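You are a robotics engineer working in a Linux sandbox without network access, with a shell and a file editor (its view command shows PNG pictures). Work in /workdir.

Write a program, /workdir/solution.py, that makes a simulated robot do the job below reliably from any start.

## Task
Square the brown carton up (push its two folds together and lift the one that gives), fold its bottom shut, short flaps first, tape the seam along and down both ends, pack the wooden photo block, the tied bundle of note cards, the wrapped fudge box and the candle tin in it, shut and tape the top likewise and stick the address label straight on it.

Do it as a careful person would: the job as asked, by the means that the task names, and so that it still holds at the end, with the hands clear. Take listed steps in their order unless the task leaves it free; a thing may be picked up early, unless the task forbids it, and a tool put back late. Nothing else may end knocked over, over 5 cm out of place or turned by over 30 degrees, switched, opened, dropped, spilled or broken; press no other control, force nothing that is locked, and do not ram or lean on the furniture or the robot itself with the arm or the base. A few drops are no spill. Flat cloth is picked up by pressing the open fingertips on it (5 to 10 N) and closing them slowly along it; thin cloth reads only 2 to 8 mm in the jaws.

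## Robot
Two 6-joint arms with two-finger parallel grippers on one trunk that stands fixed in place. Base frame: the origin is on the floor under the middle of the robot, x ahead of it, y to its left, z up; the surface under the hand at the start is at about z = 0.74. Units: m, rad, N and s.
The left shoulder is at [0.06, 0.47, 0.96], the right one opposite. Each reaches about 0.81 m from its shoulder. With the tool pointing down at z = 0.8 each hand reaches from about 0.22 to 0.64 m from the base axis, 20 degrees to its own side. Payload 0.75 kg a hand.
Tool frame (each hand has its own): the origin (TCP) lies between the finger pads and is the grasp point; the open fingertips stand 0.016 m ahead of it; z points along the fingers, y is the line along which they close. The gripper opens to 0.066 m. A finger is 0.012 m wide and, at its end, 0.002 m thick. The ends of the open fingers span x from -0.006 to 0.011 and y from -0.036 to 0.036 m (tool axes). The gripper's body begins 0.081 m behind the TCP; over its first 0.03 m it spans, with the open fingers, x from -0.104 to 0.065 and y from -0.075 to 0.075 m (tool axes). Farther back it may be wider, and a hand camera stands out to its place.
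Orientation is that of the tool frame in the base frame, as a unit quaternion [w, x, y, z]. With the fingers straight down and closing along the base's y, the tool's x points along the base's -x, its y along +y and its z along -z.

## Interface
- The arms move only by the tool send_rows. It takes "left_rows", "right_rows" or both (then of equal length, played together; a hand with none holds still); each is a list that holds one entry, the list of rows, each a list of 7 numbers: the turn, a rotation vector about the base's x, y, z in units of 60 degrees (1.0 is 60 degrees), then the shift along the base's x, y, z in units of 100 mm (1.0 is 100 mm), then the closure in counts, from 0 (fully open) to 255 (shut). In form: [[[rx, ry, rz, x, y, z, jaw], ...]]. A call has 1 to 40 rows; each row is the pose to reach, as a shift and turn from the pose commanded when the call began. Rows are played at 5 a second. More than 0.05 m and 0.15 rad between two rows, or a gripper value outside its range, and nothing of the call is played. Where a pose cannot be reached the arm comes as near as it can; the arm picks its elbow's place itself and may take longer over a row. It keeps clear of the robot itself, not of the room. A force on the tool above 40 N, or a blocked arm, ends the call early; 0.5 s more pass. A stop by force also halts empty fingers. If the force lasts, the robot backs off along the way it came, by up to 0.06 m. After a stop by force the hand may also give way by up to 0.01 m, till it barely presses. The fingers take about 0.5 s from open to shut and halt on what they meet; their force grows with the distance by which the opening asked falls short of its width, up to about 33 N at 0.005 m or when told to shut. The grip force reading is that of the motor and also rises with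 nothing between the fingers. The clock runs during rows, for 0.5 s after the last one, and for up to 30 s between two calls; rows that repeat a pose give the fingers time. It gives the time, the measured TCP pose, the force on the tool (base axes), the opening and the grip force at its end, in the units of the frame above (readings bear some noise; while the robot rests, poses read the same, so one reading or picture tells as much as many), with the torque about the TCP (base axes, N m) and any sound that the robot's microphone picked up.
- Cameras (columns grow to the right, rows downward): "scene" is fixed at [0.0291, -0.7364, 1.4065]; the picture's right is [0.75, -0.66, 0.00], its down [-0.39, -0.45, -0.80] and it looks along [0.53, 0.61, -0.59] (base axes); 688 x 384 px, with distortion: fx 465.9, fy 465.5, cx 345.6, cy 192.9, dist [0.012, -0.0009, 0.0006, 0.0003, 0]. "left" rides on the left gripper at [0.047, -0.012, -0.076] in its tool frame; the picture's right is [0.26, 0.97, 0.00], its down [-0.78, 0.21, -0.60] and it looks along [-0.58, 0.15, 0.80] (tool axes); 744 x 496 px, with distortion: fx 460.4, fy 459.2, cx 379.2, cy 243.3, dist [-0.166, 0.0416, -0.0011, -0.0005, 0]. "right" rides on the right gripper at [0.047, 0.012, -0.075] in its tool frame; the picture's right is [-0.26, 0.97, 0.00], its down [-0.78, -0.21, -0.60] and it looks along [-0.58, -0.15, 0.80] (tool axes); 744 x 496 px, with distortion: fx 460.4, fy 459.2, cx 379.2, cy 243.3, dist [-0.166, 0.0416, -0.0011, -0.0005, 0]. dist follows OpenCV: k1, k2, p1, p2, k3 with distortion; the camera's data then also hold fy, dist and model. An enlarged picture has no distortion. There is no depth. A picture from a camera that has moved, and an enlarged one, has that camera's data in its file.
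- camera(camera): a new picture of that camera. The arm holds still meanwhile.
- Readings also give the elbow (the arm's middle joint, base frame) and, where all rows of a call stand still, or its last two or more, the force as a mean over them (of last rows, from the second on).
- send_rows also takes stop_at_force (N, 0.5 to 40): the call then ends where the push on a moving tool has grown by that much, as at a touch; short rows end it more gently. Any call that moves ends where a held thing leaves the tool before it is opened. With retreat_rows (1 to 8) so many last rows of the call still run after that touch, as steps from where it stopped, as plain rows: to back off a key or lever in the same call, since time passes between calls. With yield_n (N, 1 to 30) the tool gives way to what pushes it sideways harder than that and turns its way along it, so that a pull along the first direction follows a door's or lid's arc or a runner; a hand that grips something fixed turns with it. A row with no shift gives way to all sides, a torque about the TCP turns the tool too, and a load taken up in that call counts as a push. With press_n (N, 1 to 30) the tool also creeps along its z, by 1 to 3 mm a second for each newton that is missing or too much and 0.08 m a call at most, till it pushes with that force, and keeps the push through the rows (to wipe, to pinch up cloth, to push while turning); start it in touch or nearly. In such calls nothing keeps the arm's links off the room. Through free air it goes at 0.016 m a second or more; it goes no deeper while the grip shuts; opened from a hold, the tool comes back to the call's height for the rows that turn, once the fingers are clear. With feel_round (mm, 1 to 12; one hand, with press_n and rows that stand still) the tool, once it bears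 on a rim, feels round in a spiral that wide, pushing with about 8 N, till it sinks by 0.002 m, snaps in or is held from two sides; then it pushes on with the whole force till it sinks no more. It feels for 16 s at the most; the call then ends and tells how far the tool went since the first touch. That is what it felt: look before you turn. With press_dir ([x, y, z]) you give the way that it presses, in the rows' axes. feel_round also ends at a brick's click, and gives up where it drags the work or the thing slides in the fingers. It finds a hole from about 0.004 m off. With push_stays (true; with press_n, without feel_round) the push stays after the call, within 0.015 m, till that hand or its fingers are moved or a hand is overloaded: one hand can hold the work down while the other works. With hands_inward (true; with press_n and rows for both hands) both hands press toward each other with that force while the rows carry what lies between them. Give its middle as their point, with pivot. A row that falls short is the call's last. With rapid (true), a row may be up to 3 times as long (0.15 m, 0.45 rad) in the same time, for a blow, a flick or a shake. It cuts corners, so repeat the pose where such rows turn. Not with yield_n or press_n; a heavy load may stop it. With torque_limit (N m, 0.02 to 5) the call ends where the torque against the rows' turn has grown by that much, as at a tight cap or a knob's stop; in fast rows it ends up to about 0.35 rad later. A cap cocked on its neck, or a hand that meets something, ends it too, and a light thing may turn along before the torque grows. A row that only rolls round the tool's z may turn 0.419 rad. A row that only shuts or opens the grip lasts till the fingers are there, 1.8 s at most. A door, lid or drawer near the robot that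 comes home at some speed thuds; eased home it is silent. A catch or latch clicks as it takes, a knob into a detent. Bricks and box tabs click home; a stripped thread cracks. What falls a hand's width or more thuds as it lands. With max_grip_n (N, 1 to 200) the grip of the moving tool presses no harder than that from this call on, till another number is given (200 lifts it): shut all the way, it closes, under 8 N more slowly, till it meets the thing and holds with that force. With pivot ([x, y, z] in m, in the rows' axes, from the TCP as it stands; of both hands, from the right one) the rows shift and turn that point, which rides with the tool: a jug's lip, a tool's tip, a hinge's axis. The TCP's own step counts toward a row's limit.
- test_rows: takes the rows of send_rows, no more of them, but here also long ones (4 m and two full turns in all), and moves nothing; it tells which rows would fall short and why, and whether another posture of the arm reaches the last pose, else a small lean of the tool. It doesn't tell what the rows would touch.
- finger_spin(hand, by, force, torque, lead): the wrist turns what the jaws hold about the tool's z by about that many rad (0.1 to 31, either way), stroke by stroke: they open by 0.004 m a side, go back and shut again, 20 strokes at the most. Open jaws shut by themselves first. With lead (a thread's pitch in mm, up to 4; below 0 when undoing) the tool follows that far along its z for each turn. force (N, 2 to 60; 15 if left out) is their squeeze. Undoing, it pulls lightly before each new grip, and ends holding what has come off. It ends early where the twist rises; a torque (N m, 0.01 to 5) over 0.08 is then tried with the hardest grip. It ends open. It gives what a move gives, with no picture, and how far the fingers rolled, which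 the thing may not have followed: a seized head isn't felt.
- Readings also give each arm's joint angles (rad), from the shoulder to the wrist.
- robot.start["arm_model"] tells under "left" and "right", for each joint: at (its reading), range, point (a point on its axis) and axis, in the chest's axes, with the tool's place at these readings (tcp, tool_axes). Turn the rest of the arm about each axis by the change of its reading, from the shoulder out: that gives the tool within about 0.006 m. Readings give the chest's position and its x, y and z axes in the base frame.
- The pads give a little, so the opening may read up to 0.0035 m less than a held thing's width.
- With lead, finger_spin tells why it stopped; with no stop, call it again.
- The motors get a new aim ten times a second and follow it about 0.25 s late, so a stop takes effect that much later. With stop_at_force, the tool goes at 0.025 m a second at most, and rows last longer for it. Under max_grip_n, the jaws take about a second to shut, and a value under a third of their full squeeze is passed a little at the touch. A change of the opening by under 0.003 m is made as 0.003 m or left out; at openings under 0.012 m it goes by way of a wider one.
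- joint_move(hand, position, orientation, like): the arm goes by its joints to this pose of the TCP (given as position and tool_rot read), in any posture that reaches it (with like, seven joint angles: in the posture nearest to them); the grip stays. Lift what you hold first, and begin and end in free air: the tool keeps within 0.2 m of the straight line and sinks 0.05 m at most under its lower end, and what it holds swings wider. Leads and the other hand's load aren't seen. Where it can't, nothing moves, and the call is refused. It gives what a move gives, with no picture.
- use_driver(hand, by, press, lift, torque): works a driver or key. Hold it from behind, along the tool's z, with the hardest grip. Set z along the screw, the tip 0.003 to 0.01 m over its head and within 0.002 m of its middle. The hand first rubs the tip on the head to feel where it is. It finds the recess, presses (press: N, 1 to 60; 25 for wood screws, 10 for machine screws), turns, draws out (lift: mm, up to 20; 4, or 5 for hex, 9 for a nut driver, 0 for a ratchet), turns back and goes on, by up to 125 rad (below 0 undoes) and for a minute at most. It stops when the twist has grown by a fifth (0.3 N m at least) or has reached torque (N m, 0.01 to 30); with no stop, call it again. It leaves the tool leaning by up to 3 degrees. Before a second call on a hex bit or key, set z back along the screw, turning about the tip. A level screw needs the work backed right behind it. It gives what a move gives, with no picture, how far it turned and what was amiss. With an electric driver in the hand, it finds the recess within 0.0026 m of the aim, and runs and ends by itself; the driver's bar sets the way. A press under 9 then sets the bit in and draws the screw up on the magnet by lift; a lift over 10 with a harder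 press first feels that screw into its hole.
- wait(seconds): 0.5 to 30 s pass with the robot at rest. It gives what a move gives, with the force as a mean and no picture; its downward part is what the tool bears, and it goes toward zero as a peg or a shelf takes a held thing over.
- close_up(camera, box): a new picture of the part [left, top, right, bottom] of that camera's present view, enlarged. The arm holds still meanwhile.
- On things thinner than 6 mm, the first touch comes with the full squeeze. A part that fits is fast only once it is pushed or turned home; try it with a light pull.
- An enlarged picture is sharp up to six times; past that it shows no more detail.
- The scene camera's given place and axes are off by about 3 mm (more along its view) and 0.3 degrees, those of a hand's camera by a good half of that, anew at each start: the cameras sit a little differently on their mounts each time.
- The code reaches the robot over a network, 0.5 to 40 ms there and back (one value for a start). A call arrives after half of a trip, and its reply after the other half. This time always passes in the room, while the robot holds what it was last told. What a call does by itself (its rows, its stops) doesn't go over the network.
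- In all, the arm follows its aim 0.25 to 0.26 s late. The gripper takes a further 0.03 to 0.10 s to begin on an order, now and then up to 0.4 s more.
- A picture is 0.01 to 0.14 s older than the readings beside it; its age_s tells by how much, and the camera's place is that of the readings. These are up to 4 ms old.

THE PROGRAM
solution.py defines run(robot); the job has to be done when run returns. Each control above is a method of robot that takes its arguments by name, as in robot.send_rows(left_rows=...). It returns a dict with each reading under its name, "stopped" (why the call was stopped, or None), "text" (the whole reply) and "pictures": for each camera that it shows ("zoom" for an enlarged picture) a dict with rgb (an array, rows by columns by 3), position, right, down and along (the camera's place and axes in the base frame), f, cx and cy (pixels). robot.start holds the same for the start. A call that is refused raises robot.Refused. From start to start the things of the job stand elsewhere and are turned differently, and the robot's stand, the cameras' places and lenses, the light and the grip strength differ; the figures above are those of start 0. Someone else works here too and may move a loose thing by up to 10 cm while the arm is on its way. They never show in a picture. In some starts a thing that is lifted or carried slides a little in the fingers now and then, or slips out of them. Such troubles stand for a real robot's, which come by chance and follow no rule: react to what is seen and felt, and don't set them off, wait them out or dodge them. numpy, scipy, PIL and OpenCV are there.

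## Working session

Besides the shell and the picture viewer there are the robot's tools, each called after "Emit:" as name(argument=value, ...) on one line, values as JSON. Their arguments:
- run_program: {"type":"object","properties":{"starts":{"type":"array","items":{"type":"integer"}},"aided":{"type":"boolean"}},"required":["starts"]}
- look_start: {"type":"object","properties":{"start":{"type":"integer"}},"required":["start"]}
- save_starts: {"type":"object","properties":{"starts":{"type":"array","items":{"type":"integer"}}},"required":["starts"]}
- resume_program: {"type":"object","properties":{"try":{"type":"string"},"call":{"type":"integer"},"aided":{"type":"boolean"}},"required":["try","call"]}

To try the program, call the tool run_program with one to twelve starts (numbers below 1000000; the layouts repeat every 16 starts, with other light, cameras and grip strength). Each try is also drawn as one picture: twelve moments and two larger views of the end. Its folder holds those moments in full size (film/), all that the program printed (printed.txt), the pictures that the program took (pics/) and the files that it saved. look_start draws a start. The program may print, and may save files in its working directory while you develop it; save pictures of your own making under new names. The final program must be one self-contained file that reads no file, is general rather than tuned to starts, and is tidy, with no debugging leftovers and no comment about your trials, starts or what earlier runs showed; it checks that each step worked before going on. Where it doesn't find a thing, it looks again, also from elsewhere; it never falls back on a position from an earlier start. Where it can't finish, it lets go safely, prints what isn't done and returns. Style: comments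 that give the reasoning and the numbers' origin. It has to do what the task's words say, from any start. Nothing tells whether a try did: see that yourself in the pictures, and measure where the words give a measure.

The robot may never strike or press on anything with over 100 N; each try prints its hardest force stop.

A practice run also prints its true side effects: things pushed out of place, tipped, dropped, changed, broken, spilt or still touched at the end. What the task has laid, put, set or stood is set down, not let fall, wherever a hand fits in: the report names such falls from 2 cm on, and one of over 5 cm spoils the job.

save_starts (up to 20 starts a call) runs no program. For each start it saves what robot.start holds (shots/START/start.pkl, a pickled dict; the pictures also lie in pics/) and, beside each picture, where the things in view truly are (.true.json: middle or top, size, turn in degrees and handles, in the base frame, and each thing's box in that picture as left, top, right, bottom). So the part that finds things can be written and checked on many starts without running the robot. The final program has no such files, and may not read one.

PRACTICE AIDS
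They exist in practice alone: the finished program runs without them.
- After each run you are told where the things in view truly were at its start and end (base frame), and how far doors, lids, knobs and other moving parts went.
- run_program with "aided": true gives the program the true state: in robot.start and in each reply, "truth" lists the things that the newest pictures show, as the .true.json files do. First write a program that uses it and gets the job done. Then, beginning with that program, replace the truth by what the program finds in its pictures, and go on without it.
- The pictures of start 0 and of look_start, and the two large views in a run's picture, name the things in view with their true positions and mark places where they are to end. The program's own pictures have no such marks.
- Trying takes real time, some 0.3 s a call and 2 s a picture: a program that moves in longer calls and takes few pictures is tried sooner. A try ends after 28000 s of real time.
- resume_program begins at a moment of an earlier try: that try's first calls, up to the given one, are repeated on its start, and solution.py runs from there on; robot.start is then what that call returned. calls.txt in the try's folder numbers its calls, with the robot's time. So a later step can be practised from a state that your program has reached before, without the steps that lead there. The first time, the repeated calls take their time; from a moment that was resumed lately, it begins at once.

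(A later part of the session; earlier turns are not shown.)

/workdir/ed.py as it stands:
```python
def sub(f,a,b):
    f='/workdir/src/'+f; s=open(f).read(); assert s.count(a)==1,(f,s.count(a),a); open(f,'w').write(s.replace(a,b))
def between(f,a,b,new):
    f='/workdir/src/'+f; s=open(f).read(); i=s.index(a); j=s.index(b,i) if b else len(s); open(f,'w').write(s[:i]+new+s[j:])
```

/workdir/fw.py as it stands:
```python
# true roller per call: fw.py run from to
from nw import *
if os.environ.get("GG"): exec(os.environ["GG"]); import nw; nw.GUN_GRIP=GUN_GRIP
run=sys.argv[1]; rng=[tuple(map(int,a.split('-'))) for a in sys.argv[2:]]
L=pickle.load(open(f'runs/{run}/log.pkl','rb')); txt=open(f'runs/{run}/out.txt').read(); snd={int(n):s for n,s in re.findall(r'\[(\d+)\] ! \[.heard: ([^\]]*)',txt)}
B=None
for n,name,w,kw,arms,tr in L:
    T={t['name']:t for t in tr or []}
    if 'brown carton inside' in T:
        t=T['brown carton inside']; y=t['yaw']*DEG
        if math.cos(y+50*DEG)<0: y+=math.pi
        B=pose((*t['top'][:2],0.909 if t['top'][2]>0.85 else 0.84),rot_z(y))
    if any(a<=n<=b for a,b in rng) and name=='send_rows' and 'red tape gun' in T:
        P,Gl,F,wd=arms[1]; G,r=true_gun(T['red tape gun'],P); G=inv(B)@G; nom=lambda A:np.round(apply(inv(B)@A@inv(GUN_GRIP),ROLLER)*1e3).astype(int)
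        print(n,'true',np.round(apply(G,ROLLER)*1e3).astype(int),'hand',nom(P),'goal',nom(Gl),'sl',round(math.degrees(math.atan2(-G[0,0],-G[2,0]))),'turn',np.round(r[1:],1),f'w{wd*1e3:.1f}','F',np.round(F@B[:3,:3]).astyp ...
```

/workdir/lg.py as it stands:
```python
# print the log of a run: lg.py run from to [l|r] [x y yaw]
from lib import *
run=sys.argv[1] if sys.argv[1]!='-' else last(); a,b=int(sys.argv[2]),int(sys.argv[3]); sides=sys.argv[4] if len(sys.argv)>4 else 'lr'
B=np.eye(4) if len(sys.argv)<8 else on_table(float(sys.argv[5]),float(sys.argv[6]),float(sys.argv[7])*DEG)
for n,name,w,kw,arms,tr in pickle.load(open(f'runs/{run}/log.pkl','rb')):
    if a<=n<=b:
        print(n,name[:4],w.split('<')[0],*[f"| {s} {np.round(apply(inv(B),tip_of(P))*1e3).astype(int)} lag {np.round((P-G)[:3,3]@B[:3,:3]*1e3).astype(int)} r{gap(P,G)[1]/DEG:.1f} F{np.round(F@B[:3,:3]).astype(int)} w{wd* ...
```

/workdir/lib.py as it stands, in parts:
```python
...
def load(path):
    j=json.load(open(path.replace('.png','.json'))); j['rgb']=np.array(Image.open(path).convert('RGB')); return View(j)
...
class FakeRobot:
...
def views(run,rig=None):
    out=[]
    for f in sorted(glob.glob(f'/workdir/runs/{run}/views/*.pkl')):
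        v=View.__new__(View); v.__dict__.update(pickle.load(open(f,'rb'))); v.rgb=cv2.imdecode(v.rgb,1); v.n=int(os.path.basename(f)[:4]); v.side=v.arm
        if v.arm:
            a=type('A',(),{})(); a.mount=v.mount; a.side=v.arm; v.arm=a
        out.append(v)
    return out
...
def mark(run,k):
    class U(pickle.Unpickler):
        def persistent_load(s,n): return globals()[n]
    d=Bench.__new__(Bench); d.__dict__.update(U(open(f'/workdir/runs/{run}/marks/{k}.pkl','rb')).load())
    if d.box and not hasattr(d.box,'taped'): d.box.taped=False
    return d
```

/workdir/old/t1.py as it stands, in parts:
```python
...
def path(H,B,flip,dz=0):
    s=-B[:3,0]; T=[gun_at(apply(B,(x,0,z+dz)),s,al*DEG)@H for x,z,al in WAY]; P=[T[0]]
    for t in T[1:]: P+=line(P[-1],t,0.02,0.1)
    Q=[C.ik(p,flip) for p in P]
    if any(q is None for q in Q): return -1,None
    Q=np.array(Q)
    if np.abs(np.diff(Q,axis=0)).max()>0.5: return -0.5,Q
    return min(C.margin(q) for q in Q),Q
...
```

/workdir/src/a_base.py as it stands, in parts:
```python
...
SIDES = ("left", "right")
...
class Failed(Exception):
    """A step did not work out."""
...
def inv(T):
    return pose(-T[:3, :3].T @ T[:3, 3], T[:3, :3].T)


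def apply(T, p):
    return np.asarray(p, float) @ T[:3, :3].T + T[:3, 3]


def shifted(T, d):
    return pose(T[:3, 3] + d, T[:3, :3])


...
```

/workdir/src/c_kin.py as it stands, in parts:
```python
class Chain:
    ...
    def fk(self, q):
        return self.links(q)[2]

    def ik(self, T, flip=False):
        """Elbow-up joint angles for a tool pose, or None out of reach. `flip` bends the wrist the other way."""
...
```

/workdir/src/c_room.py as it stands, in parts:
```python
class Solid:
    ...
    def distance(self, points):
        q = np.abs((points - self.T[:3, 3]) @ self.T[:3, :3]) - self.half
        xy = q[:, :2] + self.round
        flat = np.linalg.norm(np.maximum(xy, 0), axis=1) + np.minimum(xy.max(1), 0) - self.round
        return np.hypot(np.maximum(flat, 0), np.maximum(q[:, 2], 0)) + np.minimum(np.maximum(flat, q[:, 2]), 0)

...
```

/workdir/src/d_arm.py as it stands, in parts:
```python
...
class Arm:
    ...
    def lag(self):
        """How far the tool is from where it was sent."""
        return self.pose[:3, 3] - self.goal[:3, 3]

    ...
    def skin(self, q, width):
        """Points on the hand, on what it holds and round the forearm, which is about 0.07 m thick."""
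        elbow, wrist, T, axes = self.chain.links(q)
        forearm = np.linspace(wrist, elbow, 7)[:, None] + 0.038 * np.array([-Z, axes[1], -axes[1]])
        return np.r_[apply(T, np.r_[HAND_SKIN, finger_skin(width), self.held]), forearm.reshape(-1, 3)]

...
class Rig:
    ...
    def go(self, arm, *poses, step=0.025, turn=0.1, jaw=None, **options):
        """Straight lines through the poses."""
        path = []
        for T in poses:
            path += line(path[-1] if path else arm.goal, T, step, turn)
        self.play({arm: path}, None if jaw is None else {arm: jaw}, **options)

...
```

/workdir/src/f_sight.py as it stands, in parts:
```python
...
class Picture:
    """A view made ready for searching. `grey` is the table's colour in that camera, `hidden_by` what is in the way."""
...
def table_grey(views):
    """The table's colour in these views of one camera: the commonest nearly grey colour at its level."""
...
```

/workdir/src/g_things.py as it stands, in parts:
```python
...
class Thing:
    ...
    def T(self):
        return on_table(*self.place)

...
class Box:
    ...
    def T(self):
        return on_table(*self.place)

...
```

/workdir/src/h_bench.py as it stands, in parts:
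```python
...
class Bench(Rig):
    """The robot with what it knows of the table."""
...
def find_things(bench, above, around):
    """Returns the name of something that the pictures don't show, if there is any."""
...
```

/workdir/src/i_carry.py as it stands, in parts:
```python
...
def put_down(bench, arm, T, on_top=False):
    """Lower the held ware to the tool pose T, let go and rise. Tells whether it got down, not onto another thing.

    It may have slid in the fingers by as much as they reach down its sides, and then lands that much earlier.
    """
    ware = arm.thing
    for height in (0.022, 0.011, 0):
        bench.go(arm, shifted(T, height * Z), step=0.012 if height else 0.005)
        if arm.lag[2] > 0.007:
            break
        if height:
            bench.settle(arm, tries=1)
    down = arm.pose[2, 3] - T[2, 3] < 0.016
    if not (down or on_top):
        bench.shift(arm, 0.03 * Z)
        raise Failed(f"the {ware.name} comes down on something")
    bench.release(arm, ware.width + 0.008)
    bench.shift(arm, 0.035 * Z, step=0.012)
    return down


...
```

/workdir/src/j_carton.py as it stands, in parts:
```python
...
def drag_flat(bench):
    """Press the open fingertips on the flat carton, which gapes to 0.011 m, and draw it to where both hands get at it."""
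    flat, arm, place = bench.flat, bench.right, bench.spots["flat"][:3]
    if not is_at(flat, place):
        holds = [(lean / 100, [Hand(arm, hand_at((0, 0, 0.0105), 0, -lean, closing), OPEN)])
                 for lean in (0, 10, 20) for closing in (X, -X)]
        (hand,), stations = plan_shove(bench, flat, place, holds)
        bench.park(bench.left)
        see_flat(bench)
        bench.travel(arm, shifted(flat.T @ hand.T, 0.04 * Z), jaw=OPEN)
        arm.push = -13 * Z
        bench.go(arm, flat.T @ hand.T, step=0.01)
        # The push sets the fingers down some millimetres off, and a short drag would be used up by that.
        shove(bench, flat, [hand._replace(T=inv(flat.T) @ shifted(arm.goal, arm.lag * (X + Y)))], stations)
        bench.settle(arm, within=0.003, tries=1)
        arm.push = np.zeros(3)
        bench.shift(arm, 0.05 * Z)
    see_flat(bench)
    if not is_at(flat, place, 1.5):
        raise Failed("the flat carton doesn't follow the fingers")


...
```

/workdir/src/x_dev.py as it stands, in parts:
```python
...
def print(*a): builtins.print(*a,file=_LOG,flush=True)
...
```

```bash
cd /workdir; cat > sv.py <<'E'
# offline survey check: sv.py runs...
from lib import *
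import re
TRUE={'photo block':'wooden photo block','note cards':'tied bundle of note cards','fudge box':'wrapped fudge box','candle tin':'candle tin','tape gun':'red tape gun','address label':'address label'}
for run in sys.argv[1:]:
    if not os.path.exists(f'runs/{run}/views/0038.pkl'): continue
    V=[v for v in views(run) if v.n<=62 and v.side and ('tour' in v.where)]
    steep=[v for v in V if 'calibrate' not in v.where][:7]; sl=[v for v in V if 'calibrate' in v.where]
    try: d=mark(run,1); ref={t.name:t.place for t in d.wares+[d.flat,d.gun,d.label]}
    except Exception: d=None; ref={}
    if d:
        for v in sl: a=getattr(d,v.side); v.T=a.chain.fk(v.q_read+a.offset)@a.mount
    else: sl=[]
    b=Bench(FakeRobot(pickle.load(open('shots/0/start.pkl','rb')))); b.park=lambda *a:None
    def seek(t): print('   seek',t.name,np.round(t.place,3)); raise Failed('x')
    b.seek=seek
    grey={s:table_grey([v for v in steep if v.side==s]) for s in SIDES}
    above,aside=([Picture(v,grey[v.side]) for v in vs] for vs in (steep,sl)); t0=time.time()
    m=find_things(b,above,above+aside)
    print(run,m,f'{time.time()-t0:.0f}s',[(t.name[:5],len(t.tried),None if t.place is None or ref.get(t.name) is None else round(1e3*np.linalg.norm((t.place-ref[t.name])[:2]))) for t in b.wares+[b.flat,b.gun,b.label]],flush=True)
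E
export OMP_NUM_THREADS=1 OPENBLAS_NUM_THREADS=1; cd runs; A=$(ls -d 102_* 090_*); B=$(ls -d 101_* 100_*); cd ..; (python3 sv.py $A > v/a.txt 2>&1 &) ; timeout 550 python3 sv.py $B > v/b.txt 2>&1; sleep 5; cat v/a.txt v/b.txt
```

```text
090_start34 None 11s [('photo', 1, 0), ('note ', 1, 0), ('fudge', 1, 0), ('candl', 1, 5), ('flat ', 1, 0), ('tape ', 1, 0), ('addre', 1, 0)]
090_start35 None 9s [('photo', 1, 5), ('note ', 1, 0), ('fudge', 1, 0), ('candl', 1, 0), ('flat ', 1, 0), ('tape ', 1, 0), ('addre', 1, 0)]
090_start36 None 10s [('photo', 1, 0), ('note ', 1, 0), ('fudge', 1, 0), ('candl', 1, 0), ('flat ', 1, 0), ('tape ', 1, 0), ('addre', 1, 0)]
090_start37 None 11s [('photo', 1, 0), ('note ', 1, 0), ('fudge', 1, 0), ('candl', 1, 0), ('flat ', 1, 0), ('tape ', 1, 0), ('addre', 1, 0)]
090_start38 None 9s [('photo', 1, 0), ('note ', 1, 0), ('fudge', 1, 0), ('candl', 1, 0), ('flat ', 1, 0), ('tape ', 1, 0), ('addre', 1, 0)]
090_start39 None 8s [('photo', 1, 0), ('note ', 1, 0), ('fudge', 1, 0), ('candl', 1, 0), ('flat ', 1, 0), ('tape ', 1, 0), ('addre', 1, 0)]
090_start40 None 9s [('photo', 1, 0), ('note ', 1, 0), ('fudge', 1, 0), ('candl', 1, 0), ('flat ', 1, 0), ('tape ', 1, 0), ('addre', 1, 0)]
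090_start43 None 11s [('photo', 1, 0), ('note ', 1, 0), ('fudge', 1, 0), ('candl', 1, 0), ('flat ', 1, 0), ('tape ', 1, 0), ('addre', 1, 0)]
090_start44 None 8s [('photo', 1, 2), ('note ', 1, 0), ('fudge', 1, 0), ('candl', 1, 0), ('flat ', 1, 0), ('tape ', 1, 0), ('addre', 1, 1)]
090_start45 None 10s [('photo', 1, 0), ('note ', 1, 1), ('fudge', 1, 0), ('candl', 1, 0), ('flat ', 1, 0), ('tape ', 1, 0), ('addre', 1, 1)]
090_start46 None 10s [('photo', 1, 0), ('note ', 1, 0), ('fudge', 1, 0), ('candl', 1, 4), ('flat ', 1, 0), ('tape ', 1, 0), ('addre', 1, 0)]
090_start47 None 11s [('photo', 1, 1), ('note ', 1, 0), ('fudge', 1, 0), ('candl', 1, 0), ('flat ', 1, 0), ('tape ', 1, 0), ('addre', 1, 0)]
102_start67 None 9s [('photo', 1, 0), ('note ', 1, 0), ('fudge', 1, 0), ('candl', 1, 0), ('flat ', 1, 0), ('tape ', 1, 0), ('addre', 1, 0)]
102_start73 None 10s [('photo', 1, 0), ('note ', 1, 0), ('fudge', 1, 0), ('candl', 1, 0), ('flat ', 1, 0), ('tape ', 1, 0), ('addre', 1, 0)]
102_start80 None 4s [('photo', 1, None), ('note ', 1, None), ('fudge', 1, None), ('candl', 1, None), ('flat ', 1, None), ('tape ', 1, None), ('addre', 1, None)]
102_start81 None 9s [('photo', 1, 0), ('note ', 1, 0), ('fudge', 1, 0), ('candl', 1, 0), ('flat ', 1, 0), ('tape ', 1, 0), ('addre', 1, 0)]
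102_start82 None 10s [('photo', 1, 0), ('note ', 1, 0), ('fudge', 1, 0), ('candl', 1, 0), ('flat ', 1, 0), ('tape ', 1, 0), ('addre', 1, 0)]
102_start83 None 12s [('photo', 1, 0), ('note ', 1, 0), ('fudge', 1, 0), ('candl', 1, 0), ('flat ', 1, 0), ('tape ', 1, 0), ('addre', 1, 0)]
102_start84 None 10s [('photo', 1, 0), ('note ', 1, 0), ('fudge', 1, 0), ('candl', 1, 0), ('flat ', 1, 0), ('tape ', 1, 0), ('addre', 1, 0)]
102_start85 None 11s [('photo', 1, 0), ('note ', 1, 0), ('fudge', 1, 0), ('candl', 1, 0), ('flat ', 1, 0), ('tape ', 1, 0), ('addre', 1, 0)]
102_start86 None 10s [('photo', 1, 0), ('note ', 1, 0), ('fudge', 1, 0), ('candl', 1, 3), ('flat ', 1, 0), ('tape ', 1, 0), ('addre', 1, 0)]
102_start87 None 9s [('photo', 1, None), ('note ', 1, None), ('fudge', 1, None), ('candl', 1, None), ('flat ', 1, None), ('tape ', 1, None), ('addre', 3, None)]
102_start88 None 8s [('photo', 1, 0), ('note ', 1, 0), ('fudge', 1, 0), ('candl', 1, 0), ('flat ', 1, 0), ('tape ', 1, 0), ('addre', 1, 0)]
102_start89 None 10s [('photo', 1, 0), ('note ', 1, 0), ('fudge', 1, 0), ('candl', 1, 0), ('flat ', 1, 0), ('tape ', 1, 0), ('addre', 1, 0)]
100_start48 None 8s [('photo', 1, 0), ('note ', 1, 0), ('fudge', 1, 0), ('candl', 1, 0), ('flat ', 1, 0), ('tape ', 1, 0), ('addre', 1, 0)]
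100_start49 None 8s [('photo', 1, 0), ('note ', 1, 0), ('fudge', 1, 0), ('candl', 1, 0), ('flat ', 1, 0), ('tape ', 1, 0), ('addre', 1, 0)]
100_start50 None 10s [('photo', 1, 0), ('note ', 1, 0), ('fudge', 1, 0), ('candl', 1, 0), ('flat ', 1, 0), ('tape ', 1, 0), ('addre', 1, 0)]
100_start51 None 10s [('photo', 1, 0), ('note ', 1, 0), ('fudge', 1, 0), ('candl', 1, 4), ('flat ', 1, 0), ('tape ', 1, 0), ('addre', 1, 0)]
100_start52 None 9s [('photo', 1, 0), ('note ', 1, 0), ('fudge', 1, 0), ('candl', 1, 0), ('flat ', 1, 0), ('tape ', 1, 0), ('addre', 1, 0)]
100_start53 None 9s [('photo', 1, 0), ('note ', 1, 0), ('fudge', 1, 0), ('candl', 1, 4), ('flat ', 1, 0), ('tape ', 1, 0), ('addre', 1, 0)]
100_start55 None 7s [('photo', 1, 0), ('note ', 1, 0), ('fudge', 1, 0), ('candl', 1, 0), ('flat ', 1, 0), ('tape ', 1, 0), ('addre', 1, 0)]
100_start57 None 9s [('photo', 1, 0), ('note ', 1, 0), ('fudge', 1, 0), ('candl', 1, 0), ('flat ', 1, 0), ('tape ', 1, 0), ('addre', 1, 0)]
100_start58 None 9s [('photo', 1, 0), ('note ', 1, 0), ('fudge', 1, 0), ('candl', 1, 6), ('flat ', 1, 0), ('tape ', 1, 0), ('addre', 1, 1)]
100_start60 None 7s [('photo', 1, 0), ('note ', 1, 0), ('fudge', 1, 0), ('candl', 1, 0), ('flat ', 1, 0), ('tape ', 1, 0), ('addre', 1, 0)]
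100_start62 None 8s [('photo', 1, 13), ('note ', 1, 0), ('fudge', 1, 0), ('candl', 1, 0), ('flat ', 1, 0), ('tape ', 1, 0), ('addre', 1, 0)]
100_start63 None 8s [('photo', 1, 0), ('note ', 1, 0), ('fudge', 1, 0), ('candl', 1, 0), ('flat ', 1, 0), ('tape ', 1, 0), ('addre', 1, 0)]
101_start64 None 9s [('photo', 1, 0), ('note ', 1, 0), ('fudge', 1, 0), ('candl', 1, 3), ('flat ', 1, 0), ('tape ', 1, 0), ('addre', 1, 0)]
101_start65 None 11s [('photo', 1, 0), ('note ', 1, 0), ('fudge', 1, 0), ('candl', 1, 0), ('flat ', 1, 0), ('tape ', 1, 0), ('addre', 1, 0)]
101_start67 None 9s [('photo', 1, 0), ('note ', 1, 0), ('fudge', 1, 0), ('candl', 1, 0), ('flat ', 1, 0), ('tape ', 1, 0), ('addre', 1, 0)]
101_start69 None 10s [('photo', 1, 0), ('note ', 1, 0), ('fudge', 1, 0), ('candl', 1, 0), ('flat ', 1, 0), ('tape ', 1, 0), ('addre', 1, 0)]
101_start71 None 10s [('photo', 1, 0), ('note ', 1, 0), ('fudge', 1, 0), ('candl', 1, 0), ('flat ', 1, 0), ('tape ', 1, 1), ('addre', 1, 0)]
101_start72 None 11s [('photo', 1, 0), ('note ', 1, 0), ('fudge', 1, 0), ('candl', 1, 0), ('flat ', 1, 0), ('tape ', 1, 0), ('addre', 1, 0)]
101_start73 None 9s [('photo', 1, 0), ('note ', 1, 0), ('fudge', 1, 0), ('candl', 1, 0), ('flat ', 1, 0), ('tape ', 1, 0), ('addre', 1, 0)]
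101_start75 None 9s [('photo', 1, 0), ('note ', 1, 0), ('fudge', 1, 0), ('candl', 1, 0), ('flat ', 1, 0), ('tape ', 1, 0), ('addre', 1, 0)]
101_start76 None 9s [('photo', 1, 0), ('note ', 1, 0), ('fudge', 1, 0), ('candl', 1, 0), ('flat ', 1, 0), ('tape ', 1, 0), ('addre', 1, 1)]
101_start77 None 11s [('photo', 1, 0), ('note ', 1, 0), ('fudge', 1, 0), ('candl', 1, 0), ('flat ', 1, 0), ('tape ', 1, 0), ('addre', 1, 0)]
101_start78 None 10s [('photo', 1, 0), ('note ', 1, 0), ('fudge', 1, 0), ('candl', 1, 0), ('flat ', 1, 0), ('tape ', 1, 0), ('addre', 1, 0)]
101_start79 None 10s [('photo', 1, 0), ('note ', 1, 0), ('fudge', 1, 0), ('candl', 1, 0), ('flat ', 1, 0), ('tape ', 1, 0), ('addre', 1, 0)]
```

```bash
cd /workdir; export OMP_NUM_THREADS=1 OPENBLAS_NUM_THREADS=1; cat > q1.py <<'E'
from lib import *
run='102_start67'; d=mark(run,3); L=pickle.load(open(f'runs/{run}/log.pkl','rb'))
print(d.label.place, d.flat.place)
for n,name,w,kw,arms,tr in L:
    if n in(147,148,178,179):
        P=arms[1][0]; print(n,np.round(P,3)); q=d.right.chain.ik(P); print(np.round(q,2))
        pts=d.right.skin(q,0.052); 
        for s in d.label.solids: 
            k=s.distance(pts).argmin(); print('  label',round(s.distance(pts).min(),4),np.round(apply(inv(P),pts[k]),3))
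        for t in tr or []:
            if any(k in t['name'] for k in('photo','note','fudge','tin','label','feeder')): print('  ',t['name'],t.get('centre'),t.get('yaw'),t.get('size'))
E
python3 q1.py; for r in runs/10[012]_start*; do python3 - $r <<'E'
import pickle,sys,numpy as np
L=pickle.load(open(sys.argv[1]+'/log.pkl','rb'))
f=[int(a[1][2][2]) for n,name,w,kw,a,tr in L if 'drag_flat' in w and name=='send_rows' and a[1][0][2,3]<0.775]
print(sys.argv[1][5:],f,end=' | ')
E
done
```

```text
[ 0.577  -0.054  -0.1496] [ 0.3365 -0.3158 -1.4804]
147 [[ 0.     0.992  0.129  0.487]
 [ 0.91  -0.054  0.411  0.03 ]
 [ 0.414  0.117 -0.903  0.784]
 [ 0.     0.     0.     1.   ]]
[0.81 1.07 0.79 0.25 0.89 2.29]
  label 0.004 [-0.022  0.047 -0.034]
  label 0.018 [-0.028  0.054 -0.052]
   wooden photo block [0.533, 0.108, 0.752] 90.0 [0.054, 0.076, 0.024]
   tied bundle of note cards [0.489, 0.039, 0.772] -2.0 [0.052, 0.074, 0.02]
   wrapped fudge box [0.294, 0.109, 0.757] -91.0 [0.05, 0.068, 0.034]
   candle tin [0.453, 0.108, 0.757] 60.0 [0.052, 0.052, 0.035]
   address label [0.578, -0.054, 0.815] -99.0 [0.076, 0.114, 0.0]
   label feeder [0.604, -0.057, 0.777] -99.0 [0.12, 0.118, 0.075]
148 [[-0.01   0.991  0.134  0.487]
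 [ 0.906 -0.047  0.42   0.033]
 [ 0.423  0.126 -0.897  0.781]
 [ 0.     0.     0.     1.   ]]
[0.81 1.08 0.79 0.26 0.87 2.27]
  label 0.0076 [-0.022  0.047 -0.034]
  label 0.0163 [-0.028  0.054 -0.052]
   wooden photo block [0.533, 0.108, 0.752] 90.0 [0.054, 0.076, 0.024]
   tied bundle of note cards [0.489, 0.042, 0.769] -1.0 [0.052, 0.074, 0.02]
   wrapped fudge box [0.294, 0.109, 0.757] -91.0 [0.05, 0.068, 0.034]
   candle tin [0.453, 0.108, 0.757] 60.0 [0.052, 0.052, 0.035]
   address label [0.578, -0.054, 0.815] -99.0 [0.076, 0.114, 0.0]
   label feeder [0.604, -0.057, 0.777] -99.0 [0.12, 0.118, 0.075]
178 [[-0.002  0.992  0.124  0.486]
 [ 0.913 -0.049  0.404  0.03 ]
 [ 0.407  0.114 -0.906  0.784]
 [ 0.     0.     0.     1.   ]]
[0.81 1.07 0.79 0.24 0.9  2.29]
  label 0.0037 [-0.022  0.047 -0.034]
  label 0.0191 [-0.028  0.054 -0.052]
   wooden photo block [0.533, 0.108, 0.752] 90.0 [0.054, 0.076, 0.024]
   tied bundle of note cards [0.487, 0.037, 0.77] -1.0 [0.052, 0.074, 0.02]
   wrapped fudge box [0.294, 0.109, 0.757] -91.0 [0.05, 0.068, 0.034]
   candle tin [0.453, 0.108, 0.757] 60.0 [0.052, 0.052, 0.035]
   address label [0.578, -0.054, 0.815] -99.0 [0.076, 0.114, 0.0]
   label feeder [0.604, -0.057, 0.777] -99.0 [0.12, 0.118, 0.075]
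179 [[-0.006  0.991  0.132  0.488]
 [ 0.91  -0.049  0.412  0.033]
 [ 0.415  0.123 -0.902  0.781]
 [ 0.     0.     0.     1.   ]]
[0.81 1.09 0.77 0.25 0.89 2.28]
  label 0.0077 [-0.022  0.047 -0.034]
  label 0.0162 [-0.028  0.054 -0.052]
   wooden photo block [0.533, 0.108, 0.752] 90.0 [0.054, 0.076, 0.024]
   tied bundle of note cards [0.49, 0.04, 0.767] -1.0 [0.052, 0.074, 0.02]
   wrapped fudge box [0.294, 0.109, 0.757] -91.0 [0.05, 0.068, 0.034]
   candle tin [0.453, 0.108, 0.757] 60.0 [0.052, 0.052, 0.035]
   address label [0.578, -0.054, 0.815] -99.0 [0.076, 0.114, 0.0]
   label feeder [0.604, -0.057, 0.777] -99.0 [0.12, 0.118, 0.075]
100_start48 [26, 9, 16] | 100_start49 [25, 17, 22] | 100_start50 [24, 11, 16] | 100_start51 [36, 5, 6, 36, 1, 36, 0, 35, 26, 34] | 100_start52 [27, 12, 22, 32, 20, 28, 29, 9, 17] | 100_start53 [25, 19, 23] | 100_start55 [25, 20, 23] | 100_start57 [25, 18, 20] | 100_start58 [22, 12, 18, 24, 9, 18] | 100_start60 [29, 12, 20, 35, 18, 26, 31, 12, 23] | 100_start62 [] | 100_start63 [] | 101_start64 [23, 7, 7] | 101_start65 [23, 17, 17, 19, 10, 16] | 101_start67 [33, 26, 29] | 101_start69 [25, 16, 21] | 101_start71 [27, 16, 17] | 101_start72 [23, 11, 19] | 101_start73 [25, 16, 18] | 101_start75 [23, 11, 15, 22, 11, 11] | 101_start76 [29, 8, 17, 27, 9, 30, 11, 28, 10, 28, 10, 27, 8] | 101_start77 [24, 17, 17, 22, 9, 9, 23, 9, 15, 22, 9, 14, 23, 8, 8] | 101_start78 [21, 10, 17, 21, 10, 15] | 101_start79 [22, 15, 17, 21, 10] | 102_start67 [31, 26, 26] | 102_start73 [24, 17, 17, 16] | 102_start80 [] | 102_start81 [24, 17, 18, 20, 22, 12, 18, 17] | 102_start82 [22, 9, 16, 18] | 102_start83 [36, 1, 35, 28, 28, 30] | 102_start84 [27, 10, 9, 17] | 102_start85 [25, 20, 22, 21] | 102_start86 [] | 102_start87 [] | 102_start88 [25, 9, 17, 18] | 102_start89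 [23, 17, 19, 19] | 
```

```bash
cd /workdir; export OMP_NUM_THREADS=1 OPENBLAS_NUM_THREADS=1; python3 - <<'E'
from ed import *
sub('i_carry.py','''    ware = arm.thing
    for height in (0.022, 0.011, 0):
        bench.go(arm, shifted(T, height * Z), step=0.012 if height else 0.005)
        if arm.lag[2] > 0.007:
''','''    ware = arm.thing
    # Stretched out, the arm is softer by the square of its reach, and trails by as much more in free air.
    softer = max(1, np.linalg.norm((T[:3, 3] - arm.chain.shoulder)[:2]) / 0.5) ** 2
    for height in (0.022, 0.011, 0):
        bench.go(arm, shifted(T, height * Z), step=0.012 if height else 0.005)
        if arm.lag[2] > 0.007 * softer:
''')
sub('j_carton.py','''        # The push sets the fingers down some''','''        if arm.force[2] > 28:  # with the drag on top of that, the robot's limit of 40 N would end the move
            arm.push = -7 * Z
        # The push sets the fingers down some''')
E
awk '/^\[(2[5-9][0-9]|3[0-9][0-9]|4[0-9][0-9]|5[0-5][0-9])\]/' runs/102_start84/out.txt | grep -vE "saw (photo|note|fudge|candle)" | cut -c1-200
```

```text
[250]   saw tape gun [ 0.652 -0.633  5.705] sup 0.91 col 2.51 err [-0.9 -5.2] -0.3 @confirm<take_gun<tape_once
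[257]   right holds tape gun w=0.0236
[265]   saw box [ 0.357 -0.099] [-48.  89.  86.  91.  54.  53.] sup 0.94 err [ 2.3 -3.3] 0.6 | bb=52 fb=52 lb=89 lw=89 rb=88 @find<see_box<lay_tape
[271]   gun roller off [  4.9  -6.8 -14.8] w=0.0218
[279] ! ['heard: rip'] @ roll_tape<lay_tape
[293] ! ['heard: snap'] @ roll_tape<lay_tape
[338]   NOT box [ 0.36  -0.104] [-48.  89.  90.  90.  90.  90.] sup 0.57 err [ 2.5 -1.8] 0.4 | bb=90 fb=90 lb=90 lw=89 rb=90 @find<see_box<check_tape
[340]   saw box [ 0.361 -0.106] [-48.  89.  90.  90.  90.  90.] sup 0.58 err [ 4.3 -3.7] 0.3 | bb=90 fb=90 lb=90 lw=89 rb=90 @find<see_box<check_tape
[345] RETRY: the tape isn't on the seam
[347]   NOT note cards [  0.296   0.099 -44.483] sup 0.88 col 0.18 err [ 3.2 -2.7] 0.5 @see_wares<tape_seam<steps
[353]   saw tape gun [ 0.66  -0.633  5.677] sup 0.91 col 2.55 err [-1.9 -5.4] -0.3 @confirm<take_gun<tape_once
[358]   right holds tape gun w=0.0236
[366]   saw box [ 0.359 -0.104] [-48.  89.  90.  90.  90.  90.] sup 0.65 err [ 2.5 -2.4] 0.3 | bb=90 fb=90 lb=90 lw=89 rb=90 @find<see_box<lay_tape
[372]   gun roller off [ 2.1 -4.6 -3.4] w=0.0218
[379] ! ['heard: rip'] @ roll_tape<lay_tape
[401] ! ['heard: snap'] @ roll_tape<lay_tape
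[421]   saw box [ 0.365 -0.112] [-47.  89.  90.  90.  90.  90.] sup 0.81 err [ 3.2 -3.6] 0.2 | bb=90 fb=90 lb=90 lw=89 rb=90 @find<see_box<check_tape
[427] spy  [  0.362  -0.108 -47.   ] bb=90 fb=90 lb=90 lw=89 rb=90
[429]   NOT note cards [  0.296   0.099 -44.122] sup 0.88 col 0.07 err [ 3.  -3.2] 0.9 @see_wares<turn_over<steps
[447]   saw box [ 0.403 -0.138] [-92.  89.  90.  90.  90.  90.] sup 0.83 err [ 1.9 -4.2] -0.4 | bb=90 fb=90 lb=90 lw=89 rb=90 @find<see_box<slide_box
[472]   saw box [ 0.401 -0.135] [-92.  91.  -1.  -1.   1.  -1.] sup 0.76 err [ 3.1 -4.3] 0.7 | bb=90 fb=90 lb=90 lw=89 rb=90 @find<see_box<turn_over
[473] spy  [  0.398  -0.131 -93.   ] bb=90 fb=90 lb=90 lw=89 rb=90
[489]   saw box [ 0.364 -0.098] [-52.  92.  -1.  -4.   1.  -1.] sup 0.77 err [ 3.7 -3.6] -0.1 | bb=90 fb=90 lb=90 lw=89 rb=90 @find<see_box<pull_box
[504]   saw box [ 0.362 -0.096] [-55.  91.  -1.  -4. -65. -42.] sup 0.82 err [ 3.4 -3.2] 0.0 | bb=90 bt=-61 fb=90 ft=-41 lb=90 lw=89 rb=90 @find<see_box<spread_long_flaps
[504] RETRY: the long flaps don't stay open
[524]   saw box [ 0.364 -0.095] [-56.  91.  -0.  -3. -66. -41.] sup 0.81 err [ 4.2 -3.9] 0.5 | bb=90 bt=-62 fb=90 ft=-41 lb=90 lw=89 rb=90 @find<see_box<spread_long_flaps
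[524] RETRY: the long flaps don't stay open
[541]   saw box [ 0.364 -0.1  ] [-51.  91.  -1.  -4. -67. -42.] sup 0.80 err [ 4.9 -4. ] 0.6 | bb=90 bt=-62 fb=90 ft=-41 lb=90 lw=89 rb=90 @find<see_box<pull_box
[556]   saw box [ 0.365 -0.099] [-52.  91.  -0.  -4. -67. -44.] sup 0.80 err [ 4.2 -3.6] 0.6 | bb=90 bt=-63 fb=90 ft=-44 lb=90 lw=89 rb=90 @find<see_box<spread_long_flaps
```

```bash
cd /workdir; export OMP_NUM_THREADS=1 OPENBLAS_NUM_THREADS=1; awk '/^\[(2[2-9][0-9]|3[0-9][0-9])\]/' runs/102_start88/out.txt | grep -vE "saw (photo|note|fudge|candle)" | cut -c1-200; cat legs.py; cat nw.py
```

```text
[221]   saw box [ 0.387 -0.063] [-48.  88.  86.  88.  53.  54.] sup 0.86 err [ 6.3 -0.2] 0.3 | bb=52 fb=52 lb=88 lw=88 rb=88 @find<see_box<fold_long_flaps
[222] spy  [  0.381  -0.063 -48.   ] bb=52 fb=52 lb=88 lw=88 rb=88
[229]   saw tape gun [ 0.692 -0.566 11.751] sup 0.88 col 2.51 err [3.8 0.2] -0.2 @confirm<take_gun<tape_once
[235]   right holds tape gun w=0.0231
[243]   saw box [ 0.387 -0.063] [-48.  88.  86.  92.  53.  53.] sup 0.91 err [6.1 0.1] 0.2 | bb=52 fb=52 lb=88 lw=88 rb=88 @find<see_box<lay_tape
[249]   gun roller off [-2.  -2.1 -6.6] w=0.0218
[256] ! ['heard: rip'] @ roll_tape<lay_tape
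[260] ! ['heard: snap, rip'] @ roll_tape<lay_tape
[262] ! ['heard: rip'] @ roll_tape<lay_tape
[278] ! ['heard: snap'] @ roll_tape<lay_tape
[298]   saw box [ 0.389 -0.067] [-47.  88.  90.  90.  90.  90.] sup 0.76 err [5.6 0.6] -0.2 | bb=90 fb=90 lb=90 lw=88 rb=90 @find<see_box<check_tape
[303] RETRY: the tape isn't on the near end
[309]   saw tape gun [ 0.7   -0.572 11.394] sup 0.90 col 2.57 err [4.3 1.3] 0.4 @confirm<take_gun<tape_once
[316]   right holds tape gun w=0.0231
[324]   saw box [ 0.388 -0.068] [-47.  88.  90.  90.  90.  90.] sup 0.83 err [5.3 0.4] -0.1 | bb=90 fb=90 lb=90 lw=88 rb=90 @find<see_box<lay_tape
[330]   gun roller off [-2.1 -3.1 -7.1] w=0.0218
[336] ! ['heard: rip'] @ roll_tape<lay_tape
[358] ! ['heard: snap'] @ roll_tape<lay_tape
[378]   saw box [ 0.394 -0.075] [-47.  88.  90.  90.  90.  90.] sup 0.83 err [4.9 0.3] 0.3 | bb=90 fb=90 lb=90 lw=88 rb=90 @find<see_box<check_tape
[384] spy  [  0.389  -0.075 -47.   ] bb=90 fb=90 lb=90 lw=88 rb=90
from lib import *
ims=[]
for run in sys.argv[1:]:
    for v in [v for v in views(run) if 'check_tape' in v.where and 'see_box' not in v.where]:
        im=cv2.resize(v.rgb[80:400,200:560],(225,200),interpolation=cv2.INTER_AREA); cv2.putText(im,f'{run[:3]}_{run[9:]} {v.n}',(3,14),0,0.45,(255,255,0)); ims.append(im)
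tile(ims,min(len(ims),8))
# near-wall passes: true roller in the true box
from lib import *
import re
def true_gun(g,P):
    G=P@inv(GUN_GRIP); C,H=vec(-0.1455,0.0475,GUN_AXIS),vec(-0.2388,0.031,GUN_AXIS)
    c,h=apply(inv(G),g['centre']),apply(inv(G),g['handles'][0]); a,b=unit(C-H),unit(c-h)
    R=rot(cross(a,b)); return G@pose(c-R@C,R),rotvec(R)/DEG
if __name__=='__main__':
  for run in sys.argv[1:]:
    L=pickle.load(open(f'runs/{run}/log.pkl','rb')); txt=open(f'runs/{run}/out.txt').read(); rips={int(n) for n in re.findall(r'\[(\d+)\] ! \[.heard[^\n]*rip',txt)}
    B=None; k=0; prev=''
    for n,name,w,kw,arms,tr in L:
        T={t['name']:t for t in tr or []}
        if 'brown carton inside' in T:
            t=T['brown carton inside']; y=t['yaw']*DEG
            if math.cos(y+50*DEG)<0: y+=math.pi
            B=pose((*t['top'][:2],0.909 if t['top'][2]>0.85 else 0.84),rot_z(y))
        if not w.startswith('roll_tape'): k=0
        if w.startswith('roll_tape'):
            k+=1
            if k==3 and 'red tape gun' in T:
                P,Gl,F,wd=arms[1]; G,r=true_gun(T['red tape gun'],P); G=inv(B)@G
                print(run[4:],n,'roller',np.round(apply(G,ROLLER)*1e3).astype(int),'axis',np.round(G[:3,2][::2]/DEG,1),'sl',round(math.degrees(math.atan2(-G[0,0],-G[2,0]))),'turn',np.round(r[1:],1),f'w{wd*1e3:.1f}','F',np.round(F@B[:3,:3]).astype(int),'RIP' if rips&set(range(n-2,n+3)) else 'later' if rips&set(range(n,n+8)) else '--')
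```

```bash
cd /workdir; export OMP_NUM_THREADS=1 OPENBLAS_NUM_THREADS=1; python3 lg.py 102_start84 490 504 lr 0.364 -0.098 -52 | cut -c1-200; cat ex/e58.py; grep "== mark" runs/102_start85/out.txt runs/102_start89/out.txt | tr '\n' ' '; python3 fw.py 102_start82 738-750
```

```text
490 send turn_flaps | l [-30  52 212] lag [-2  1  1] r0.3 F[-9  1 -1] w66 | r [  19 -143  322] lag [-1 -2 -1] r0.6 F[-1  1  0] w66
491 send turn_flaps | l [-30  51 212] lag [-1  0  1] r0.5 F[-10   1  -2] w0 | r [  19 -143  322] lag [-1 -2 -1] r0.6 F[-1  1  0] w66
492 send turn_flaps | l [-29  51 213] lag [0 0 2] r0.5 F[-7  1 -1] w0 | r [ 29 -51 210] lag [ 1  1 -1] r0.3 F[-1 -4 -1] w66
493 send turn_flaps | l [-29  51 213] lag [0 0 2] r0.5 F[-7  1 -1] w0 | r [ 28 -50 211] lag [0 1 0] r0.2 F[ 0 -5 -2] w0
494 send turn_flaps | l [ -1  51 149] lag [-1  0  1] r0.4 F[-9  2 -1] w0 | r [  1 -53 146] lag [ 1 -2 -1] r0.5 F[1 1 1] w0
495 send arc | l [  3 115 118] lag [ 3 -4  3] r1.0 F[5 0 7] w0 | r [  -3 -120   90] lag [-2  0  0] r0.2 F[-1  1  8] w0
496 wait turn_flaps | l [  2 115 117] lag [ 2 -4  2] r1.0 F[5 0 5] w0 | r [  -3 -120   89] lag [-2  0 -1] r0.1 F[-1  2  7] w0
497 send arc | l [ -1  90 143] lag [-1  0 -3] r0.5 F[13  0  0] w0 | r [ -1 -90 146] lag [ 0 -1  0] r0.1 F[ 0 -5  1] w0
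498 send turn_flaps | l [-24  94 208] lag [ 0  0 -4] r0.6 F[ 8 -1  0] w0 | r [ 22 -93 213] lag [0 1 1] r0.4 F[-1  1 -3] w0
499 send view | l [-25  94 209] lag [-1  1 -3] r0.7 F[7 0 0] w0 | r [  19 -138  322] lag [ 0 -1 -1] r0.5 F[-2  2  1] w0
500 send view | l [-25  95 209] lag [-1  1 -3] r0.7 F[ 6 -1  0] w0 | r [  19 -139  322] lag [-1 -2 -1] r0.4 F[0 1 0] w66
501 came view | l [-25  95 209] lag [-1  1 -3] r0.7 F[ 6 -1  0] w0 | r [  19 -139  322] lag [-1 -2 -1] r0.4 F[0 1 0] w66
502 send view | l [-138   16  313] lag [0 1 0] r0.3 F[ 5 -2  0] w0 | r [  19 -139  321] lag [-1 -2 -1] r0.4 F[-1  2  0] w66
503 send view | l [-139   14  313] lag [-2  0  0] r0.6 F[ 4 -1  1] w66 | r [  19 -139  321] lag [-1 -2 -1] r0.4 F[1 0 0] w66
504 came view | l [-139   14  313] lag [-2  0  0] r0.6 F[ 4 -1  1] w66 | r [  19 -139  321] lag [-1 -2 -1] r0.4 F[1 0 0] w66
RESUME=[('090_start37',7)]
def main(d,L,R):
    global move_gun
    mg=move_gun
    def dropping(bench,stations):
        global move_gun
        move_gun=mg
        mg(bench,range(1,34)); bench.grip(R,OPEN); bench.call('wait',seconds=1); bench.spy()
        R.width=0; bench.check({'text':'','stopped':None})
    move_gun=dropping
    steps(d,8)
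runs/102_start85/out.txt:== mark 1 call 55 t 137 runs/102_start85/out.txt:== mark 2 call 81 t 182 runs/102_start85/out.txt:== mark 3 call 81 t 182 runs/102_start85/out.txt:== mark 4 call 119 t 254 runs/102_start85/out.txt:== mark 5 call 169 t 363 runs/102_start85/out.txt:== mark 6 call 187 t 416 runs/102_start85/out.txt:== mark 7 call 223 t 549 runs/102_start85/out.txt:== mark 8 call 308 t 780 runs/102_start85/out.txt:== mark 9 call 354 t 892 runs/102_start85/out.txt:== mark 10 call 402 t 1034 runs/102_start85/out.txt:== mark 11 call 606 t 1416 runs/102_start85/out.txt:== mark 12 call 620 t 1442 runs/102_start85/out.txt:== mark 13 call 658 t 1574 runs/102_start85/out.txt:== mark 14 call 738 t 1791 runs/102_start85/out.txt:== mark 15 call 802 t 1916 runs/102_start85/out.txt:== mark 16 call 803 t 1916 runs/102_start85/out.txt:== mark 17 call 807 t 1936 runs/102_start89/out.txt:== mark 1 call 55 t 137 runs/102_start89/out.txt:== mark 2 call 80 t 180 runs/102_start89/out.txt:== mark 3 call 80 t 180 runs/102_start89/out.txt:== mark 4 call 136 t 275 runs/102_start89/out.txt:== mark 5 call 186 t 385 runs/102_start89/out.txt:== mark 6 call 204 t 439 runs/102_start89/out.txt:== mark 7 call 240 t 568 runs/102_start89/out.txt:== mark 8 call 333 t 803 runs/102_start89/out.txt:== mark 9 call 378 t 914 runs/102_start89/out.txt:== mark 10 call 426 t 1052 runs/102_start89/out.txt:== mark 11 call 640 t 1438 runs/102_start89/out.txt:== mark 12 call 654 t 1467 runs/102_start89/out.txt:== mark 13 call 692 t 1597 runs/102_start89/out.txt:== mark 14 call 770 t 1809 runs/102_start89/out.txt:== mark 15 call 850 t 1977 runs/102_start89/out.txt:== mark 16 call 851 t 1977 runs/102_start89/out.txt:== mark 17 call 855 t 1999 738 true [205  -3 -47] hand [204  -5 -41] goal [202  -2 -39] sl 1 turn [ 1.3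 -0.5] w22.0 F [ 0  1 -1] box [390 -44] 
739 true [205  -3 -48] hand [203  -7 -42] goal [202  -2 -39] sl 1 turn [ 1.4 -0.4] w22.0 F [ 0  0 -2] box [390 -44] 
740 true [205  -3 -48] hand [203  -7 -43] goal [202  -2 -39] sl 1 turn [ 1.4 -0.3] w22.0 F [ 0  0 -2] box [390 -44] 
741 true [203  -5 -49] hand [204  -7 -43] goal [202  -2 -39] sl 1 turn [ 1.  -0.9] w22.0 F [ 0  0 -2] box [390 -44] 
742 true [117   8 -87] hand [166   9 -31] goal [142  -3 -51] sl 43 turn [-4.7  0.4] w21.8 F [ 3 -1  9] box [390 -44] rip'
743 true [118   8 -92] hand [151  15 -18] goal [118  -3 -52] sl 41 turn [-6.6  7. ] w23.0 F [15  4 13] box [390 -44] 
744 true [118   6 -87] hand [148  14  -6] goal [130  -3 -40] sl 43 turn [-6.7 10.2] w23.9 F [ 7 -3 14] box [390 -44] 
745 true [119   6 -93] hand [139   2   1] goal [130  -3  -9] sl 41 turn [-3.  14.5] w25.2 F [ 9  4 -2] box [390 -44] 
746 true [118   3 -91] hand [129  -5  14] goal [130  -3  22] sl 38 turn [-1.  17.6] w26.5 F [ 8  4 -8] box [390 -44] 
747 true [119   2 -65] hand [119  -5  23] goal [120  -3  28] sl 21 turn [-1.6  9.2] w23.8 F [ 4  4 -8] box [390 -44] 
748 true [123   3 -68] hand [104  -4  19] goal [90 -3 25] sl 9 turn [-1.4  9.7] w23.6 F [ 6  5 -7] box [390 -44] 
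749 true [123  -8 -91] hand [102 -11  -5] goal [90 -3 12] sl 8 turn [-1.9  9.7] w23.6 F [ 3  0 -2] box [390 -44] 
750 true [121  -3 -93] hand [103  -5  -7] goal [90 -3 -2] sl 9 turn [-2.6  9. ] w23.6 F [ 2 -2  5] box [390 -44] 
```

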